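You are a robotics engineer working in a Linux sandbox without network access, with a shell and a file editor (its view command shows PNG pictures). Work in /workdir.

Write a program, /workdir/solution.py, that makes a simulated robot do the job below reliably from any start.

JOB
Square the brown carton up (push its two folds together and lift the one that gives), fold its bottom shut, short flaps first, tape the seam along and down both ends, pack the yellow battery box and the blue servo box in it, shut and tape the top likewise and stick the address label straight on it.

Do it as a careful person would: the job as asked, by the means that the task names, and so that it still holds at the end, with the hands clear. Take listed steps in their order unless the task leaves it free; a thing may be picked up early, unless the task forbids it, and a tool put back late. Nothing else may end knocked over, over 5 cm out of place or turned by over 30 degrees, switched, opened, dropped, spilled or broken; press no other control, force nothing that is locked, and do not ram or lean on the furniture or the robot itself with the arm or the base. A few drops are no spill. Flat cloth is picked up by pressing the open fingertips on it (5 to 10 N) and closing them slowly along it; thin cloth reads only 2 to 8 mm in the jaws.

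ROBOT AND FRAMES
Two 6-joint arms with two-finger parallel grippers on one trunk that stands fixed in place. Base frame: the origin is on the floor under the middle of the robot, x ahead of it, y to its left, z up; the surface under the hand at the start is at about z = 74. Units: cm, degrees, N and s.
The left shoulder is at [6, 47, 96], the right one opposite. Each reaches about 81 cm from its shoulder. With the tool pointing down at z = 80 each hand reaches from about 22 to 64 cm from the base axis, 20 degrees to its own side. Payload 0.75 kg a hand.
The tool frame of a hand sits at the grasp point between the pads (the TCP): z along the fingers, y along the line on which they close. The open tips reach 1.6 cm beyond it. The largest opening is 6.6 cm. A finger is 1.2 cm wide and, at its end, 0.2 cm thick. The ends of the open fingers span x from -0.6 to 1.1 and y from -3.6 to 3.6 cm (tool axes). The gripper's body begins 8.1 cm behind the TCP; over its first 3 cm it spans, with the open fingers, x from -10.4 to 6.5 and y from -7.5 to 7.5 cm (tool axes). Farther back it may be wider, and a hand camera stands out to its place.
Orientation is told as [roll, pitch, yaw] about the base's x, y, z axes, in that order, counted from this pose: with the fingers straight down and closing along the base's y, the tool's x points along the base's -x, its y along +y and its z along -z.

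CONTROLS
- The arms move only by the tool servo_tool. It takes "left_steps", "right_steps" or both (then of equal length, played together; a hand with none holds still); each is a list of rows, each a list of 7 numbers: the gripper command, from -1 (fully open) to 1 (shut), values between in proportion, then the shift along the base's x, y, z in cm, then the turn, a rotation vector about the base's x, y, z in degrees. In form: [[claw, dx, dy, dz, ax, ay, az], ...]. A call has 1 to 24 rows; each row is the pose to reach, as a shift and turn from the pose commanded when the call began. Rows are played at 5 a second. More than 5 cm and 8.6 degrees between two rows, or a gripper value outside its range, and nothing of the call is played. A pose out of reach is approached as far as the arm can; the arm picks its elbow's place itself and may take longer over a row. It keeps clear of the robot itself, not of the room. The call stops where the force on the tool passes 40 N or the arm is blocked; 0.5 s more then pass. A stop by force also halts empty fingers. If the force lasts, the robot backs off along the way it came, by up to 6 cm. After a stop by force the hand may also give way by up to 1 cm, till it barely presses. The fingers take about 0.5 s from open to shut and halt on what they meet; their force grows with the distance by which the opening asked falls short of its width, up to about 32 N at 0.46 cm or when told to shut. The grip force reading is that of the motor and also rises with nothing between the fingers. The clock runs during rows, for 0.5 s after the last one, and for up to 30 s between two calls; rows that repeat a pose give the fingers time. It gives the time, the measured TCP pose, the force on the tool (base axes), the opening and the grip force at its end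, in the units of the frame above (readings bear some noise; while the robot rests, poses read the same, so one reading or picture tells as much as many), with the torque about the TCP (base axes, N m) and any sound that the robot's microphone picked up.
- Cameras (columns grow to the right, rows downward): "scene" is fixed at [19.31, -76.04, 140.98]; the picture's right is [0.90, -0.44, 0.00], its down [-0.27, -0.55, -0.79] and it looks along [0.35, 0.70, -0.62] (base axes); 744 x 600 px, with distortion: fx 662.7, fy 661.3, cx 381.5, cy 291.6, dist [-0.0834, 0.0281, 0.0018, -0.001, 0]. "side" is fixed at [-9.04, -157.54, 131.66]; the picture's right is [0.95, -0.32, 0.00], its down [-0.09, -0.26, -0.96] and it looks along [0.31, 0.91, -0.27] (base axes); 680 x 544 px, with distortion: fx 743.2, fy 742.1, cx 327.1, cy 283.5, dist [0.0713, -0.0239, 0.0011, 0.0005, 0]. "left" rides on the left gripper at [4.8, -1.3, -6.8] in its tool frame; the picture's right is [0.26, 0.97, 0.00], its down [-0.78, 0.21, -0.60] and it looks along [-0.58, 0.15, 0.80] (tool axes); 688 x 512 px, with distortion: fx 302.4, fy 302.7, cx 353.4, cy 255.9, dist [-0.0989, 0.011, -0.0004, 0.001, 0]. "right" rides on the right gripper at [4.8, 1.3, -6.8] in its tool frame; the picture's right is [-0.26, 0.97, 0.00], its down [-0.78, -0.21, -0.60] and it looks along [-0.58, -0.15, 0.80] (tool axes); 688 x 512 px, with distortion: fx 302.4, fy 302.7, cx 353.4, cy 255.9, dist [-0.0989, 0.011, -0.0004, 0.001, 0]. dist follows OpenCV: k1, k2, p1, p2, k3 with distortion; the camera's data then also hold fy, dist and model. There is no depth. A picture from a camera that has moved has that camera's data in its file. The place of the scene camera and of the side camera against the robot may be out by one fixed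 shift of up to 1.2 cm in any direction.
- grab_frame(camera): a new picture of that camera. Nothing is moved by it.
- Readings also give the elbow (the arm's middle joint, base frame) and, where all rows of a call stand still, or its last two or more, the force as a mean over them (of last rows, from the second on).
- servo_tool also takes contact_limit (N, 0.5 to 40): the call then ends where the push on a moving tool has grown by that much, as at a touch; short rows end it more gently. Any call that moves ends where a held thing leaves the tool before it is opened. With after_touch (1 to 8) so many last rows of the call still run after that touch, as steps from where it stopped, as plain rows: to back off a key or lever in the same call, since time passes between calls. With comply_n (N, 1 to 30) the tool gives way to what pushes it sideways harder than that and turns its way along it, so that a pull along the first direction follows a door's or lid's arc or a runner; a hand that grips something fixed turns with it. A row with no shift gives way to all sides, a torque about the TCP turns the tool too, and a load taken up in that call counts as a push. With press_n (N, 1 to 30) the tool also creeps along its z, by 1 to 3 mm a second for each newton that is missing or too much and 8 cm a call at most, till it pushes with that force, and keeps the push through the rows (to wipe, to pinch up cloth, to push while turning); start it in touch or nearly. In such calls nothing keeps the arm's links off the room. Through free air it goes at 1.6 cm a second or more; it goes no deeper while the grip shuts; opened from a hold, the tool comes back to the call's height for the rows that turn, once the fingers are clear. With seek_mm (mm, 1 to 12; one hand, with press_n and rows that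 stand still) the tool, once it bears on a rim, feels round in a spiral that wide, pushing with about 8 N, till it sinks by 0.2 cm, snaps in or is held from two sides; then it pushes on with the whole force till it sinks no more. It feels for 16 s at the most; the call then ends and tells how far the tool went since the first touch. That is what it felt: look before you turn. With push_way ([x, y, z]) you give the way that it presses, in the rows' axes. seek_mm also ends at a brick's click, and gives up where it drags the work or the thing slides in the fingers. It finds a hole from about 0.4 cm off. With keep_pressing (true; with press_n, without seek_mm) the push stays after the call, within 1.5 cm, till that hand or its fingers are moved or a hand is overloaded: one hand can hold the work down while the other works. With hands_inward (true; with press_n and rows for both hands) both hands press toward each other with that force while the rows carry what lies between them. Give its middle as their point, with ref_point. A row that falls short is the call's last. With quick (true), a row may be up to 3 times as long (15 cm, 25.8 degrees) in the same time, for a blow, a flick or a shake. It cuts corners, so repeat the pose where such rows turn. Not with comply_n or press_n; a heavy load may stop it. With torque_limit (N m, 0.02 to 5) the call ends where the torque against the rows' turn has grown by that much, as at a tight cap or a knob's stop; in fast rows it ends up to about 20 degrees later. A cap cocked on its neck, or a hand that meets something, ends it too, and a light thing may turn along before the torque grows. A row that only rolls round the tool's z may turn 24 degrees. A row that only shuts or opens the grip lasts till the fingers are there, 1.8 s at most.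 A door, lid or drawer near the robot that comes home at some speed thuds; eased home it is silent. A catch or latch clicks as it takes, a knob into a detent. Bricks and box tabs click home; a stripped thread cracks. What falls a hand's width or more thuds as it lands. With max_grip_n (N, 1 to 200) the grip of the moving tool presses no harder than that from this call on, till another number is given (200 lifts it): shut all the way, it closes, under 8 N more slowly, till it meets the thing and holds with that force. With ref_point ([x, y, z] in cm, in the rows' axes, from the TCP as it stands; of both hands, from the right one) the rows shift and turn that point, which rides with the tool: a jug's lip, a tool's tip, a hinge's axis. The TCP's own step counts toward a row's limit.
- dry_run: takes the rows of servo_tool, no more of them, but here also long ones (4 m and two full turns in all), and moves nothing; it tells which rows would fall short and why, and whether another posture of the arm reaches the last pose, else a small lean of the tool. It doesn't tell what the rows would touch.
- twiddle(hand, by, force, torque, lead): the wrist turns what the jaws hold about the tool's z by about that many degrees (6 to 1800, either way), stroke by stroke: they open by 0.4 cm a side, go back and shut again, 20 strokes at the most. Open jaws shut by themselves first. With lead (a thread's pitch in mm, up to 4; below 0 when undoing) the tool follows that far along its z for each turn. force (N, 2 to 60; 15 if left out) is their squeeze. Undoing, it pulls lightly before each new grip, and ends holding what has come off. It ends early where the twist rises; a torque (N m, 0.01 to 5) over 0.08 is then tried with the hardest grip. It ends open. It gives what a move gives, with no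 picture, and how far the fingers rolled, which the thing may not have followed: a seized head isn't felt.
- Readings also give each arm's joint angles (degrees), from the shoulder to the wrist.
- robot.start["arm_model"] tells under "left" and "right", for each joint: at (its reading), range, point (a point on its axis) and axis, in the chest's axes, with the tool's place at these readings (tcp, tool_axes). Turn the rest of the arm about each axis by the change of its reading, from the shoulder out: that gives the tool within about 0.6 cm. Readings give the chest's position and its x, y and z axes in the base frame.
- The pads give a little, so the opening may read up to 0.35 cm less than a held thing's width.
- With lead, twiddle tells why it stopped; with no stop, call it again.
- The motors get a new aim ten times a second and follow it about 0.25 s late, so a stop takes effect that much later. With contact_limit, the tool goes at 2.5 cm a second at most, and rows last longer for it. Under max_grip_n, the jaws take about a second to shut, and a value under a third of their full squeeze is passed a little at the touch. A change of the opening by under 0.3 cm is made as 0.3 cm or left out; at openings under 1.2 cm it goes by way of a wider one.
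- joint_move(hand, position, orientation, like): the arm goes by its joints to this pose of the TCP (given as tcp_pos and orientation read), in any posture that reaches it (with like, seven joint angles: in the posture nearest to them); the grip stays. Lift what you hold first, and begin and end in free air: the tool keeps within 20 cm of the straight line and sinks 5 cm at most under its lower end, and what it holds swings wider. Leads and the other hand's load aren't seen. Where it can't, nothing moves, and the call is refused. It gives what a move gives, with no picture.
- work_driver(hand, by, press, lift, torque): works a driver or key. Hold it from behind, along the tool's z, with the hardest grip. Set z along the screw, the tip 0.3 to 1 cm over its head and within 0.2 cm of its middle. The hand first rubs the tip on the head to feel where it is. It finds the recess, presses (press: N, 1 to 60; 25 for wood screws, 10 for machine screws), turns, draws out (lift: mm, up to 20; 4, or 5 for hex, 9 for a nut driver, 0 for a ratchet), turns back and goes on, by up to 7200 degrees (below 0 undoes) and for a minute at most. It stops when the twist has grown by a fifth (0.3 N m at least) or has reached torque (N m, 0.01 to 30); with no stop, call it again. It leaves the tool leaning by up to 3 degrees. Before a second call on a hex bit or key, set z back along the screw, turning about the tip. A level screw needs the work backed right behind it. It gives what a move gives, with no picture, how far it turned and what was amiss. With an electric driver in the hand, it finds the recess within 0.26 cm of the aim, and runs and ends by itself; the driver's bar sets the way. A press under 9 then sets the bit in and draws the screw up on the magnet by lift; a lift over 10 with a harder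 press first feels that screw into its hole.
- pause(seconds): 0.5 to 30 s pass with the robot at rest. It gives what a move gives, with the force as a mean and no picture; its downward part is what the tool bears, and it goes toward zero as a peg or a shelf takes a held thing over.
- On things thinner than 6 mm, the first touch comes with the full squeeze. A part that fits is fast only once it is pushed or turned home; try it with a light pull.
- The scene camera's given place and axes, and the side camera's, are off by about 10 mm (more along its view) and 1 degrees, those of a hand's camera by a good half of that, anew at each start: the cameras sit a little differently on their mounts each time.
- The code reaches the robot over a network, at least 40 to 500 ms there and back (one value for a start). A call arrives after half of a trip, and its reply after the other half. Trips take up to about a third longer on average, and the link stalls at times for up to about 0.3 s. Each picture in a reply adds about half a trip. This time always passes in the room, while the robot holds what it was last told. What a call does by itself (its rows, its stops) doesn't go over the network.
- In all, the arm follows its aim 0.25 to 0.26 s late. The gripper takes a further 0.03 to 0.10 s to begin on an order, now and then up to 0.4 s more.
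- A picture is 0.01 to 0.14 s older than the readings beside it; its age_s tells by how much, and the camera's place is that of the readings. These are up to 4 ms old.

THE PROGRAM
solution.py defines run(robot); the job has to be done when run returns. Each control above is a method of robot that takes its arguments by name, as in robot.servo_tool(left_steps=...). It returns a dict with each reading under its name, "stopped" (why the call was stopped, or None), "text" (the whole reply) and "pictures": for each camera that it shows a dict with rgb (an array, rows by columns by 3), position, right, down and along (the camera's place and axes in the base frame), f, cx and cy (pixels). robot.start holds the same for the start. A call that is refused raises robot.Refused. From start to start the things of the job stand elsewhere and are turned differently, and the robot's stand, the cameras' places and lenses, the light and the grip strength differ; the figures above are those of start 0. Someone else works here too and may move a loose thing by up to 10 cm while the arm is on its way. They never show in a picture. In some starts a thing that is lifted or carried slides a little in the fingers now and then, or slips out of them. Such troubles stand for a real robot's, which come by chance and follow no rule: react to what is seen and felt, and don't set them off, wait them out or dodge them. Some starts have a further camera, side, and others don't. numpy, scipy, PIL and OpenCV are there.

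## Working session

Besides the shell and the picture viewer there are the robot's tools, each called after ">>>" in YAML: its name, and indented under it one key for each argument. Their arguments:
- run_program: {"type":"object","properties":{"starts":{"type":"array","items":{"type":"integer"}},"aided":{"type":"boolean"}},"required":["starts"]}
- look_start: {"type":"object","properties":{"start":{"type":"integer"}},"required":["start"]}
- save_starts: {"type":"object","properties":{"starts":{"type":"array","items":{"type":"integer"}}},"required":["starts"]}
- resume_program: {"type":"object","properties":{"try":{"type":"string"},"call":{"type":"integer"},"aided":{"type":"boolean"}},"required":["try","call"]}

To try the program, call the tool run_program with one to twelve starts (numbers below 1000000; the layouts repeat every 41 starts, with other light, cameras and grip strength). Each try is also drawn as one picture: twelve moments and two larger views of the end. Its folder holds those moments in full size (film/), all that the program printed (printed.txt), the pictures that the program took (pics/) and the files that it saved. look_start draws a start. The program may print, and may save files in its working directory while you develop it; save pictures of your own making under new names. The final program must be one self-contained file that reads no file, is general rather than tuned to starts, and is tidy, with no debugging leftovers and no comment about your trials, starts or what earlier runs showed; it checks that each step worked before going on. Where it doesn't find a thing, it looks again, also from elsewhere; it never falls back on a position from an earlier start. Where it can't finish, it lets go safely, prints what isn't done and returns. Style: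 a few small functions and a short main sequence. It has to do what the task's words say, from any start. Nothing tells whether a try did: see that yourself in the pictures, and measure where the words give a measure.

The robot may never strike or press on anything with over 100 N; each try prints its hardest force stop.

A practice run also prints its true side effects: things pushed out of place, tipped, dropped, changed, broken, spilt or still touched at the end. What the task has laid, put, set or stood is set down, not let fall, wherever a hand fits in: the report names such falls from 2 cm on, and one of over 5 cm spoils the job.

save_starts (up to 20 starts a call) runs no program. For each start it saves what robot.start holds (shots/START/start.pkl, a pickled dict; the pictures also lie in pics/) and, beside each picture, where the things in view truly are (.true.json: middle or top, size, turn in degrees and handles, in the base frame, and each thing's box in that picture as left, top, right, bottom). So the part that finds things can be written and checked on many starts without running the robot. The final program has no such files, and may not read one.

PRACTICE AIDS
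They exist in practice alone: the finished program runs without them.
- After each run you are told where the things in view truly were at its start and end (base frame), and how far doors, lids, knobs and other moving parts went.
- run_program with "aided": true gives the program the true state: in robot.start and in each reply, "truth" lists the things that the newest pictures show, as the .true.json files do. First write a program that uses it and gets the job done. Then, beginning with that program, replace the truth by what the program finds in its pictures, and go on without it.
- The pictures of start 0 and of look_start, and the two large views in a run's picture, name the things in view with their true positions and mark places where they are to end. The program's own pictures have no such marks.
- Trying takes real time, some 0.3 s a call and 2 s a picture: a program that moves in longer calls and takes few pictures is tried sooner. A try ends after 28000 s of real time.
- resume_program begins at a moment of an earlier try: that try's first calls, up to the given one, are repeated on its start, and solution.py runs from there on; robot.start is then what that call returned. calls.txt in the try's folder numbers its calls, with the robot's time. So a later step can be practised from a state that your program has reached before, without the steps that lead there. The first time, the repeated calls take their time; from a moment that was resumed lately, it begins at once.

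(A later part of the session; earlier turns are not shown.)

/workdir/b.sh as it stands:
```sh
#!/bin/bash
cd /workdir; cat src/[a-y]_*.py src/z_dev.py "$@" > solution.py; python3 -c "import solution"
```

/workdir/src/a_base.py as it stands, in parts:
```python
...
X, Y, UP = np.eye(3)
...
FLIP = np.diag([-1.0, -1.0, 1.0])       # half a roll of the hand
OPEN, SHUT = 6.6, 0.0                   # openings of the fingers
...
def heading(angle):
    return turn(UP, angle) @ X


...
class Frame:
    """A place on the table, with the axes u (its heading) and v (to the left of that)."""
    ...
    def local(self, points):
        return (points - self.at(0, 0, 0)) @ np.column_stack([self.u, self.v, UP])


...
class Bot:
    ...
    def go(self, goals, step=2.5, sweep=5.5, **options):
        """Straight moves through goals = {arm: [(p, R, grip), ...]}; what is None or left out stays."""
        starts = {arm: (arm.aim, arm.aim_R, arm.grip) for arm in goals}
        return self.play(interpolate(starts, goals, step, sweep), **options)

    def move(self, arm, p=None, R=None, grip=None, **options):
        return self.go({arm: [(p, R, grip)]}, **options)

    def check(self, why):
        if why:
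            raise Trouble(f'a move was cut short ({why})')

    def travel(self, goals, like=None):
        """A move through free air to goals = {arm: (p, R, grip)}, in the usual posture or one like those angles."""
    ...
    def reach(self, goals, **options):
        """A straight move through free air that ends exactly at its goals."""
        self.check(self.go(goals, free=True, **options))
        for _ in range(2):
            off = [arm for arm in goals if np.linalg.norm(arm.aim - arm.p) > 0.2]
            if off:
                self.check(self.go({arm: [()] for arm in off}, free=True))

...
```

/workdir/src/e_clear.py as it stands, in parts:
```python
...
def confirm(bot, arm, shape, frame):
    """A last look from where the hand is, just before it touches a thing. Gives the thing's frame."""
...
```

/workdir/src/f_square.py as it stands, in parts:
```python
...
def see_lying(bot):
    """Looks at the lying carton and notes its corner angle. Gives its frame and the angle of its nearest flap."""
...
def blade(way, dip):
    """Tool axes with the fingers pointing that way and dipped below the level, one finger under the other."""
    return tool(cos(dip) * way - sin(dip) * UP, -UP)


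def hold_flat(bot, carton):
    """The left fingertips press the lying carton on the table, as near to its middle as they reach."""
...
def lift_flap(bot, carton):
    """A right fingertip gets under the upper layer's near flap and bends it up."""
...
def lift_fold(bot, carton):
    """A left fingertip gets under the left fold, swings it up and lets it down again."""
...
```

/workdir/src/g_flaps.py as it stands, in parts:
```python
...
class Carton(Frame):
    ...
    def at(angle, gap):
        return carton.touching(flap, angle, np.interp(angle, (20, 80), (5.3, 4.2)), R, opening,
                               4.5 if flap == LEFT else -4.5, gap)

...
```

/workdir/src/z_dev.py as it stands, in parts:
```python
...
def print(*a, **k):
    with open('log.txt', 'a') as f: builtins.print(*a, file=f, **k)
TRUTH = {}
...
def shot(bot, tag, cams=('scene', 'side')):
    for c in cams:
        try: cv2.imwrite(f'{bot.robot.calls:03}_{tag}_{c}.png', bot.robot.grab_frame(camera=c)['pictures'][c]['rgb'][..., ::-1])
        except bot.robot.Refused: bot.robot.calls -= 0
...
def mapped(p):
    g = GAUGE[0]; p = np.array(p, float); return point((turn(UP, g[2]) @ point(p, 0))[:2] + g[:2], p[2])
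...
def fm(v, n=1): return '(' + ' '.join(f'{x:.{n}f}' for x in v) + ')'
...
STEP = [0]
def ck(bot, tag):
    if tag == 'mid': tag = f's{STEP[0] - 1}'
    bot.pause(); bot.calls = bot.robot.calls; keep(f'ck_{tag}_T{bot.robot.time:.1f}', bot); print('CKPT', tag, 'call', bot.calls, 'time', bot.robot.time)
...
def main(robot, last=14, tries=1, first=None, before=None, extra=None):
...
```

```bash
cd /workdir; grep -E "CKPT" runs/121_start209/log.txt | head -5; sed -n 180,200p runs/121_start209/calls.txt | head -3; cat > /tmp/x1.py <<'E'
def pk(bot, tag):
    bot.robot.grab_frame(camera='scene'); F = Frame(bot.places['carton']); a = bot.R; t = TRUTH['brown carton']
    print(f'[{bot.robot.calls}] {tag} R{fm(F.local(a.p), 2)} lag{fm(F.local(a.aim) - F.local(a.p))} F{fm(F.local(a.force) - F.local(0 * UP), 0)} w{a.width}',
          *[f'{"".join(w[0] for w in n.split())}={TRUTH[n]["now"]:.1f}' for n in ('back bottom flap', 'right bottom flap', 'left wall')], fm(F.local(mapped(t['centre']))), t['yaw'], t.get('tilt'), 'flap', fm(F.local(mapped(TRUTH['right bottom flap']['centre']))), bot.robot.calls - TRUTH['right bottom flap']['call'])
def to_pin(bot):
    carton = see_lying(bot)[0]; L, R = bot.arms
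    bot.travel({R: (carton.at(12.5, -12, 8), blade(carton.v, 40) @ FLIP, 4)}, like=np.array([30, 0, 160, 0, -40, 90]))
    bot.travel({L: (carton.at(-2, -2, 13), blade(heading(-89), 47), SHUT)})
    hold_flat(bot, carton)
    carton = confirm(bot, R, flat_carton, carton); bot.places['carton'] = carton.pose
    lift_flap(bot, carton)
    ck(bot, 'mid')
def exp(bot):
    carton = Frame(bot.places['carton']); L, R = bot.arms
    bot.reach({R: [(carton.at(15.5, -13, 1.4), None, SHUT)]}, step=0.6); pk(bot, 'before')
    bot.check(bot.go({R: [(carton.at(15.5, -9, 1.2),)]}, step=0.6)); pk(bot, 'in')
    for z in (0.9, 0.6, 0.35, 0.1): bot.move(R, carton.at(15.5, -9, z)); pk(bot, f'down {z}')
    shot(bot, 'pin', ('right',))
    lift_fold(bot, carton); pk(bot, 'folded')
    shot(bot, 'folded', ('right',))
    hold_flat(bot, carton); pk(bot, 'held')
    shot(bot, 'held', ('right',))
    for z in (0.5, 0.9, 1.3, 1.7): bot.move(R, carton.at(15.5, -9, z)); pk(bot, f'up {z}')
    shot(bot, 'up', ('right',))
    for v in (-9.5, -10, -10.5, -11, -12, -13.5): bot.move(R, carton.at(15.5, v, 1.7)); pk(bot, f'back {v}')
    shot(bot, 'back', ('right',))
def run(robot):
    def both(bot): STEP[0] = 3; to_pin(bot); exp(bot)
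    main(robot, last=-1, extra=both)
E
./b.sh /tmp/x1.py
```

```text
CKPT s0 call 65 time 200.6
CKPT s1 call 83 time 239.1
CKPT s2 call 162 time 410.1
CKPT s2 call 180 time 445.5
CKPT s2 call 263 time 571.7
180 445.5 s pause
181 447.2 s servo_tool
182 452.1 s servo_tool
```

```bash
cd /workdir && cat /tmp/x1.py && wc -l src/*.py
```

```text
def pk(bot, tag):
    bot.robot.grab_frame(camera='scene'); F = Frame(bot.places['carton']); a = bot.R; t = TRUTH['brown carton']
    print(f'[{bot.robot.calls}] {tag} R{fm(F.local(a.p), 2)} lag{fm(F.local(a.aim) - F.local(a.p))} F{fm(F.local(a.force) - F.local(0 * UP), 0)} w{a.width}',
          *[f'{"".join(w[0] for w in n.split())}={TRUTH[n]["now"]:.1f}' for n in ('back bottom flap', 'right bottom flap', 'left wall')], fm(F.local(mapped(t['centre']))), t['yaw'], t.get('tilt'), 'flap', fm(F.local(mapped(TRUTH['right bottom flap']['centre']))), bot.robot.calls - TRUTH['right bottom flap']['call'])
def to_pin(bot):
    carton = see_lying(bot)[0]; L, R = bot.arms
    bot.travel({R: (carton.at(12.5, -12, 8), blade(carton.v, 40) @ FLIP, 4)}, like=np.array([30, 0, 160, 0, -40, 90]))
    bot.travel({L: (carton.at(-2, -2, 13), blade(heading(-89), 47), SHUT)})
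    hold_flat(bot, carton)
    carton = confirm(bot, R, flat_carton, carton); bot.places['carton'] = carton.pose
    lift_flap(bot, carton)
    ck(bot, 'mid')
def exp(bot):
    carton = Frame(bot.places['carton']); L, R = bot.arms
    bot.reach({R: [(carton.at(15.5, -13, 1.4), None, SHUT)]}, step=0.6); pk(bot, 'before')
    bot.check(bot.go({R: [(carton.at(15.5, -9, 1.2),)]}, step=0.6)); pk(bot, 'in')
    for z in (0.9, 0.6, 0.35, 0.1): bot.move(R, carton.at(15.5, -9, z)); pk(bot, f'down {z}')
    shot(bot, 'pin', ('right',))
    lift_fold(bot, carton); pk(bot, 'folded')
    shot(bot, 'folded', ('right',))
    hold_flat(bot, carton); pk(bot, 'held')
    shot(bot, 'held', ('right',))
    for z in (0.5, 0.9, 1.3, 1.7): bot.move(R, carton.at(15.5, -9, z)); pk(bot, f'up {z}')
    shot(bot, 'up', ('right',))
    for v in (-9.5, -10, -10.5, -11, -12, -13.5): bot.move(R, carton.at(15.5, v, 1.7)); pk(bot, f'back {v}')
    shot(bot, 'back', ('right',))
def run(robot):
    def both(bot): STEP[0] = 3; to_pin(bot); exp(bot)
    main(robot, last=-1, extra=both)
   384 src/a_base.py
   215 src/b_sight.py
   115 src/c_fit.py
   106 src/d_things.py
   219 src/e_clear.py
   201 src/f_square.py
   298 src/g_flaps.py
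   150 src/h_tape.py
   131 src/i_pack.py
   113 src/j_label.py
    48 src/k_main.py
   141 src/z_dev.py
  2121 total
```

```bash
cd /workdir && cat src/f_square.py
```

```text
# ---------------------------------------------------------------- squaring the carton up

MOUTH = HEIGHT / 2 + FLAP       # from the carton's middle to the ends of its long flaps


def feeder_corners(bot, pose):
    """Where the corners of the label and its feeder are, seen from a pose."""
    return Frame(pose).local(placed(FEEDER[:2], bot.places['label'][None]).reshape(-1, 3))[:, :2]


def feeder_gap(bot, poses):
    """How far the label and its feeder keep from the far side and the left end of the flat carton at each pose."""
    return np.array([(feeder_corners(bot, pose) * [-1, 1] - (LENGTH / 2, MOUTH)).max(1).min() for pose in poses])


def opening_place(bot):
    """Where both hands work well on the flat carton."""
    for shift in np.arange(0, 1.01, 0.05):
        pose = np.array([38.5, -8, -60]) + shift * np.array([-3.6, -9, 3 + 16 * shift])
        if feeder_gap(bot, [pose])[0] > 2.7:
            break
    return pose


def see_lying(bot):
    """Looks at the lying carton and notes its corner angle. Gives its frame and the angle of its nearest flap."""
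    guess, corner = Frame(bot.places['carton']), bot.corner
    make_way(bot, bot.R)
    views = look(bot, bot.R, guess.at(7 * cos(corner), 0, 7 * sin(corner)), 30 + 4 * sin(corner),
                 0.2 * guess.v - (0.6 + corner / 130) * guess.u - UP, 0.6 * guess.v - UP)
    shapes = sorted(((2, 0), (2, -25), (10, -25), (30, -25), (55, -25), (82, -25)), key=lambda s: abs(s[0] - corner))
    for reach, likely in ((2, shapes[:2]), (5, shapes)):
        fits = [fit(views, lying_carton, (*guess.pose, a, flap), (reach, reach, 2 * reach, 2 + a / 12, 2 - flap / 3),
                    1500 * reach) for a, flap in likely]
        print('   fits', *[f'{x} {s:.2f}' for x, s in fits])  #DEV
        x, score = max(fits, key=lambda f: f[1])
        tr(bot, 'seen')  #DEV
        if score > 0.7 - reach / 50:
            bot.places['carton'], bot.corner = x[:3], x[3]
            return Frame(x[:3]), x[4]
    carton, bot.corner = locate(bot, 'carton'), 2
    return carton, 0


def drag_carton(bot, carton, goal):
    """Two fingertips draw the flat carton over the table and turn it, keeping it off the feeder."""
    arm, t = bot.R, np.linspace(0, 1, 37)[:, None]
    stir = 360 * t * np.ceil(abs(goal[2] - carton.pose[2]) / 27)        # it follows a turn only while it slides
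    circles = 2 * (cos(stir) - 1) * heading(35) + 2 * sin(stir) * heading(125)
    paths = [carton.pose + t * (goal - carton.pose) + circles - k * sin(180 * t) * [0.5, 1, 0] for k in range(7)]
    path = max(paths, key=lambda poses: min(feeder_gap(bot, poses[6:]).min(), 1.5))
    stops = [(Frame(pose).at(12, 0, 0.2), turn(UP, pose[2] + 90) @ DOWN) for pose in path]
    p, R = stops[0]
    make_way(bot, arm)
    bot.travel({arm: (p + 12 * UP, R, OPEN)})
    bot.reach({arm: [(p + 2.5 * UP,)]})
    bot.check(bot.move(arm, p, step=0.7))
    peek(bot, 'pressed')  #DEV
    bot.check(bot.go({arm: stops}, step=1, sweep=3))
    peek(bot, 'dragged')  #DEV
    bot.check(bot.move(arm, arm.aim + 4 * UP, step=1, free=True))
    bot.places['carton'] = goal


def blade(way, dip):
    """Tool axes with the fingers pointing that way and dipped below the level, one finger under the other."""
    return tool(cos(dip) * way - sin(dip) * UP, -UP)


def hold_flat(bot, carton):
    """The left fingertips press the lying carton on the table, as near to its middle as they reach."""
    arm = bot.L
    u = next((u for u in (2, 1, 0, -1) if arm.slack(carton.at(u, -2, 1.3), arm.aim_R) > 9), -2)
    bot.reach({arm: [(point(arm.aim, TABLE + 9),), (carton.at(u, -2, 6), None, SHUT), (carton.at(u, -2, 4.4),)]})
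    bot.check(bot.move(arm, carton.at(u, -2, 0.8), step=0.6))
    bot.bear(arm, 17 - u)


def lift_flap(bot, carton):
    """A right fingertip gets under the upper layer's near flap and bends it up."""
    arm, R = bot.R, blade(carton.v, 40)
    middle = R @ [0, -2, 0]         # from the lower fingertip to between the fingers
    middle = middle + bot.feel(arm, carton.at(12.5, -MOUTH - 0.75, 0.1) + middle)

    def at_edge(angle, lead):
        edge = carton.at(12.5, -HEIGHT / 2 - FLAP * cos(angle), 0.75 + FLAP * sin(angle))
        return edge + R @ [0, -lead, 0.75] + middle,

    bot.check(bot.go({arm: [(carton.at(12.5, -MOUTH - 0.45, 0.5) + middle,), at_edge(0, 0.25)]}, step=0.3))
    peek(bot, 'at edge')  #DEV
    for angles in ([5, 10, 15], [20, 25, 30], [35, 40, 45], [50, 55]):  #DEV
        bot.check(bot.go({arm: [at_edge(a, 1.1) for a in angles]}, step=0.5))
        peek(bot, f'flap {angles[-1]}')  #DEV
    bot.check(bot.go({arm: [at_edge(a, 0) for a in (45, 30, 15)] + [(carton.at(13, -13.7, 2.5) + middle,)]}, step=1))
    peek(bot, 'flap off')  #DEV


def lift_fold(bot, carton):
    """A left fingertip gets under the left fold, swings it up and lets it down again."""
    arm, R = bot.L, bot.L.aim_R

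    def under(angle, radius):
        return carton.at(LENGTH / 2 - radius * cos(angle), -3, radius * sin(angle)) + middle,

    middle = R @ [0, -OPEN / 2 - 0.3, 0]
    bot.check(bot.go({arm: [(arm.aim + 5 * UP,), (under(0, 21.8)[0] + 4 * UP, R, OPEN)]}, free=True))
    middle = middle + bot.feel(arm, *under(0, 21.8))
    bot.reach({arm: [under(0.7, 21.4)]}, step=0.3)
    peek(bot, 'ready')  #DEV
    bot.check(bot.go({arm: [under(0.8, 19.6), under(3, 18.9)]}, step=0.4))
    peek(bot, 'under')  #DEV
    bot.check(bot.go({arm: [under(a, 18.9) for a in range(5, 36, 5)]}, step=0.8))
    peek(bot, 'lifted')  #DEV
    bot.check(bot.go({arm: [under(a, 19) for a in range(30, 0, -5)] + [under(3, 23)]}, step=1.2))
    peek(bot, 'lowered')  #DEV


def prise_open(bot, carton):
    """Lifts the left fold while the lower layer is pinned down, so that the walls keep a little apart."""
    L, R = bot.arms
    bot.travel({R: (carton.at(12.5, -12, 8), blade(carton.v, 40) @ FLIP, 4)}, like=np.array([30, 0, 160, 0, -40, 90]))
    bot.travel({L: (carton.at(-2, -2, 13), blade(heading(-89), 47), SHUT)})
    hold_flat(bot, carton)
    carton = confirm(bot, R, flat_carton, carton)
    lift_flap(bot, carton)
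    bot.reach({R: [(carton.at(15.5, -13, 1.4), None, SHUT)]}, step=0.6)
    bot.check(bot.go({R: [(carton.at(15.5, -9, 1.2),), (carton.at(15.5, -9, 0.6),)]}, step=0.6))
    bot.bear(R, 14)
    peek(bot, 'pinned')  #DEV
    if R.p[2] > TABLE + 0.95:
        raise Trouble('the upper flap has not come up')
    lift_fold(bot, carton)
    hold_flat(bot, carton)
    peek(bot, 'held')  #DEV
    bot.check(bot.go({R: [(carton.at(15.5, -9.6, 1.5),), (carton.at(15.5, -13.7, 2.8), None, 1.5)]}, step=0.6, free=True))
    peek(bot, 'out')  #DEV
    rise(bot, L, R)
    bot.corner = 9


def right_fold(carton, angle, u, up):
    """A point near the outer edge of the right fold when the carton's corners have this angle."""
    return carton.at(LENGTH / 2 + WIDTH * cos(angle) + u, -0.5, CARD + WIDTH * sin(angle) + up)


def meet_folds(bot, carton, p, R):
    """The left fingertips come to the left fold, and the right hand to this pose. Gives the left hand's way out."""
    left = slant(heading(-87), 42)
    stop = carton.at(-LENGTH / 2 - 0.3, -0.5, extent(left, SHUT, -UP) + 0.2)
    bot.travel({bot.L: (stop - 3 * carton.u + 13 * UP, left, SHUT), bot.R: (point(p, max(p[2] + 6, 86)), R, OPEN)})
    bot.reach({bot.L: [(stop - 2 * carton.u + UP,), (stop - 1.2 * carton.u,)], bot.R: [(p + 2 * UP,), (p,)]}, step=1.2)
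    bot.check(bot.move(bot.L, stop, step=0.4))
    return {bot.L: [(stop - 2 * carton.u + 3 * Y + 2.5 * UP,), (stop - 5 * carton.u + 9 * Y + 15 * UP,)]}


def push_folds(bot, carton, corner):
    """Pushes the folds together and lifts the right one, which gives: on past square, as the walls spring back."""
    def behind(angle, push, press):
        lean = np.interp(angle, (15, 60, 95, 125), (12, 0, -25, -41))
        R, depth = turn(carton.v, lean) @ upright, min(0.9, angle / 10)
        edge = right_fold(carton, angle, CARD + depth * sin(18 - lean) - push, -depth * cos(18 - lean) - press)
        return edge - R @ FINGER[int(R[:, 0] @ carton.u < 0)], R

    def pushing(angles):
        return {bot.R: [behind(a, np.interp(a, (10, 40, 80, 95), (1.6, 1.1, 0.9, 0.5)), np.interp(a, (10, 30), (0, 0.6)))
                        for a in angles if a > corner]}

    upright = bot.R.easier(carton.at(15, 0, 8), tool(-UP, carton.v))
    away = meet_folds(bot, carton, *behind(corner, -1.5, 0))
    bot.check(bot.go({bot.R: [behind(corner, 1.2, 0)]}, step=0.4))
    peek(bot, 'closed in')  #DEV
    for angles in ([15, 20, 30], [40, 50, 60], [70, 80], [90, 97]):  #DEV
        bot.check(bot.go(pushing(angles), step=0.7))
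        peek(bot, f'at {angles[-1]}')  #DEV
    bot.check(bot.go(away))
    peek(bot, 'L away')  #DEV
    for angles in ([105, 115], [125], [130], [135]):  #DEV
        bot.check(bot.go(pushing(angles), step=0.7))
        peek(bot, f'at {angles[-1]}')  #DEV
    bot.check(bot.go({bot.R: [behind(a, 0, np.interp(a, (80, 130), (-2.5, 0))) for a in range(130, 79, -10)]}, step=1))
    peek(bot, 'back')  #DEV
    rise(bot, *bot.arms, height=96)
    bot.corner = 85


def square_up(bot):
    """Gives what see_lying gives, once the carton is square."""
    for _ in range(9):
        (carton, flap), goal = see_lying(bot), opening_place(bot)
        if bot.corner > 66:
            return carton, flap
        if bot.corner > 5:
            push_folds(bot, carton, bot.corner)
        elif np.all(np.abs(carton.pose - goal - 0.5 * X) < (1.5, 1.7, 4.5)) and feeder_gap(bot, [carton.pose])[0] > 1.5:
            prise_open(bot, carton)
        else:
            drag_carton(bot, carton, goal)
        ck(bot, 'mid')  #DEV
    raise Trouble('the carton does not open')
```

>>> resume_program:
  try: "121_start209"
  call: 180
  aided: true

```text
start 209: the program ran to its end; ended at 575 s after 111 calls; force stops 0; side effects: parcel left is still touched; parcel right bottom is still touched; parcel back bottom is still touched; picture: runs/122_start209/film.png
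truly, at the start (base frame, cm): brown carton middle [43.7, -8.9, 74.2], turned -113.0 degrees; yellow battery box middle [39.3, 13.7, 75.7], turned -6.0 degrees; brown carton inside top [40.1, -7.3, 81.3], turned -113.0 degrees; blue servo box middle [28.8, 7.0, 75.4], turned -92.0 degrees; address label middle [53.8, 13.1, 81.5], turned -98.0 degrees; brown carton back bottom flap middle [30.7, -18.5, 75.1], turned to 0.0 degrees (shut 90.0, open 0.0); brown carton front bottom flap middle [36.2, -5.6, 74.2], turned to 0.0 degrees (shut 90.0, open 0.0); brown carton back wall middle [38.1, -21.7, 75.1], turned to 178.0 degrees (shut 90.0, open 0.0); brown carton left bottom flap middle [37.8, -3.0, 74.8], turned to 0.0 degrees (shut 90.0, open 0.0); brown carton right bottom flap middle [29.8, -21.4, 74.4], turned to -0.0 degrees (shut 90.0, open 0.0); brown carton left wall middle [44.9, -6.1, 74.8], turned to 2.0 degrees (shut 90.0, open 0.0); brown carton right wall middle [36.9, -24.5, 74.4], turned to 2.0 degrees (shut 90.0, open 0.0); brown carton back top flap middle [45.6, -24.9, 75.1], turned to 0.0 degrees (shut 90.0, open 0.0); brown carton front top flap middle [51.2, -12.1, 74.2], turned to 0.0 degrees (shut 90.0, open 0.0); brown carton left top flap middle [52.0, -9.2, 74.8], turned to 0.0 degrees (shut 90.0, open 0.0); brown carton right top flap middle [44.0, -27.5, 74.4], turned to -0.0 degrees (shut 90.0, open 0.0)
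truly, at the end (base frame, cm): brown carton middle [37.6, -11.1, 74.4], turned -72.0 degrees; yellow battery box middle [47.6, -43.2, 75.7], turned -161.0 degrees; brown carton inside top [33.8, -12.2, 81.6], turned -72.0 degrees; blue servo box middle [34.3, -43.3, 75.4], turned -96.0 degrees; address label middle [53.8, 13.1, 81.5], turned -98.0 degrees; brown carton back bottom flap middle [34.8, -26.7, 77.6], turned to -34.5 degrees (shut 90.0, open 0.0); brown carton right bottom flap middle [35.5, -29.7, 75.5], turned to 7.7 degrees (shut 90.0, open 0.0); brown carton left wall middle [36.7, -8.3, 75.0], turned to 2.0 degrees (shut 90.0, open 0.0); brown carton front bottom flap middle [29.9, -13.6, 74.5], turned to 1.2 degrees (shut 90.0, open 0.0); brown carton left bottom flap middle [29.3, -10.6, 75.1], turned to -0.8 degrees (shut 90.0, open 0.0); brown carton left top flap middle [44.0, -5.9, 74.9], turned to -0.1 degrees (shut 90.0, open 0.0); brown carton front top flap middle [45.3, -8.6, 74.3], turned to 0.5 degrees (shut 90.0, open 0.0); brown carton back wall middle [41.9, -24.4, 75.5], turned to 178.0 degrees (shut 90.0, open 0.0); brown carton right wall middle [42.8, -27.3, 74.9], turned to 2.0 degrees (shut 90.0, open 0.0); brown carton back top flap middle [49.6, -21.9, 75.5], turned to -1.3 degrees (shut 90.0, open 0.0); brown carton right top flap middle [50.2, -24.9, 74.8], turned to 0.0 degrees (shut 90.0, open 0.0)
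truly, parts that move: brown carton back bottom flap turns from 90 (shut) to 0 (open) degrees: 0 at the start, -55.4 to 0 on the way, -34.5 at the end; brown carton front bottom flap turns from 90 (shut) to 0 (open) degrees: 0 at the start, 0 to 1.5 on the way, 1.2 at the end; brown carton back wall turns from 90 (shut) to 0 (open) degrees: 178 at the start, 146.1 to 178 on the way, 178 at the end; brown carton left bottom flap turns from 90 (shut) to 0 (open) degrees: 0 at the start, -0.8 to 0 on the way, -0.8 at the end; brown carton right bottom flap turns from 90 (shut) to 0 (open) degrees: -0 at the start, -0.1 to 8.1 on the way, 7.7 at the end; brown carton left wall turns from 90 (shut) to 0 (open) degrees: 2 at the start, 2 to 33.9 on the way, 2 at the end; brown carton right wall turns from 90 (shut) to 0 (open) degrees: 2 at the start, 2 to 33.8 on the way, 2 at the end; brown carton back top flap turns from 90 (shut) to 0 (open) degrees: 0 at the start, -3.3 to 0 on the way, -1.3 at the end
```

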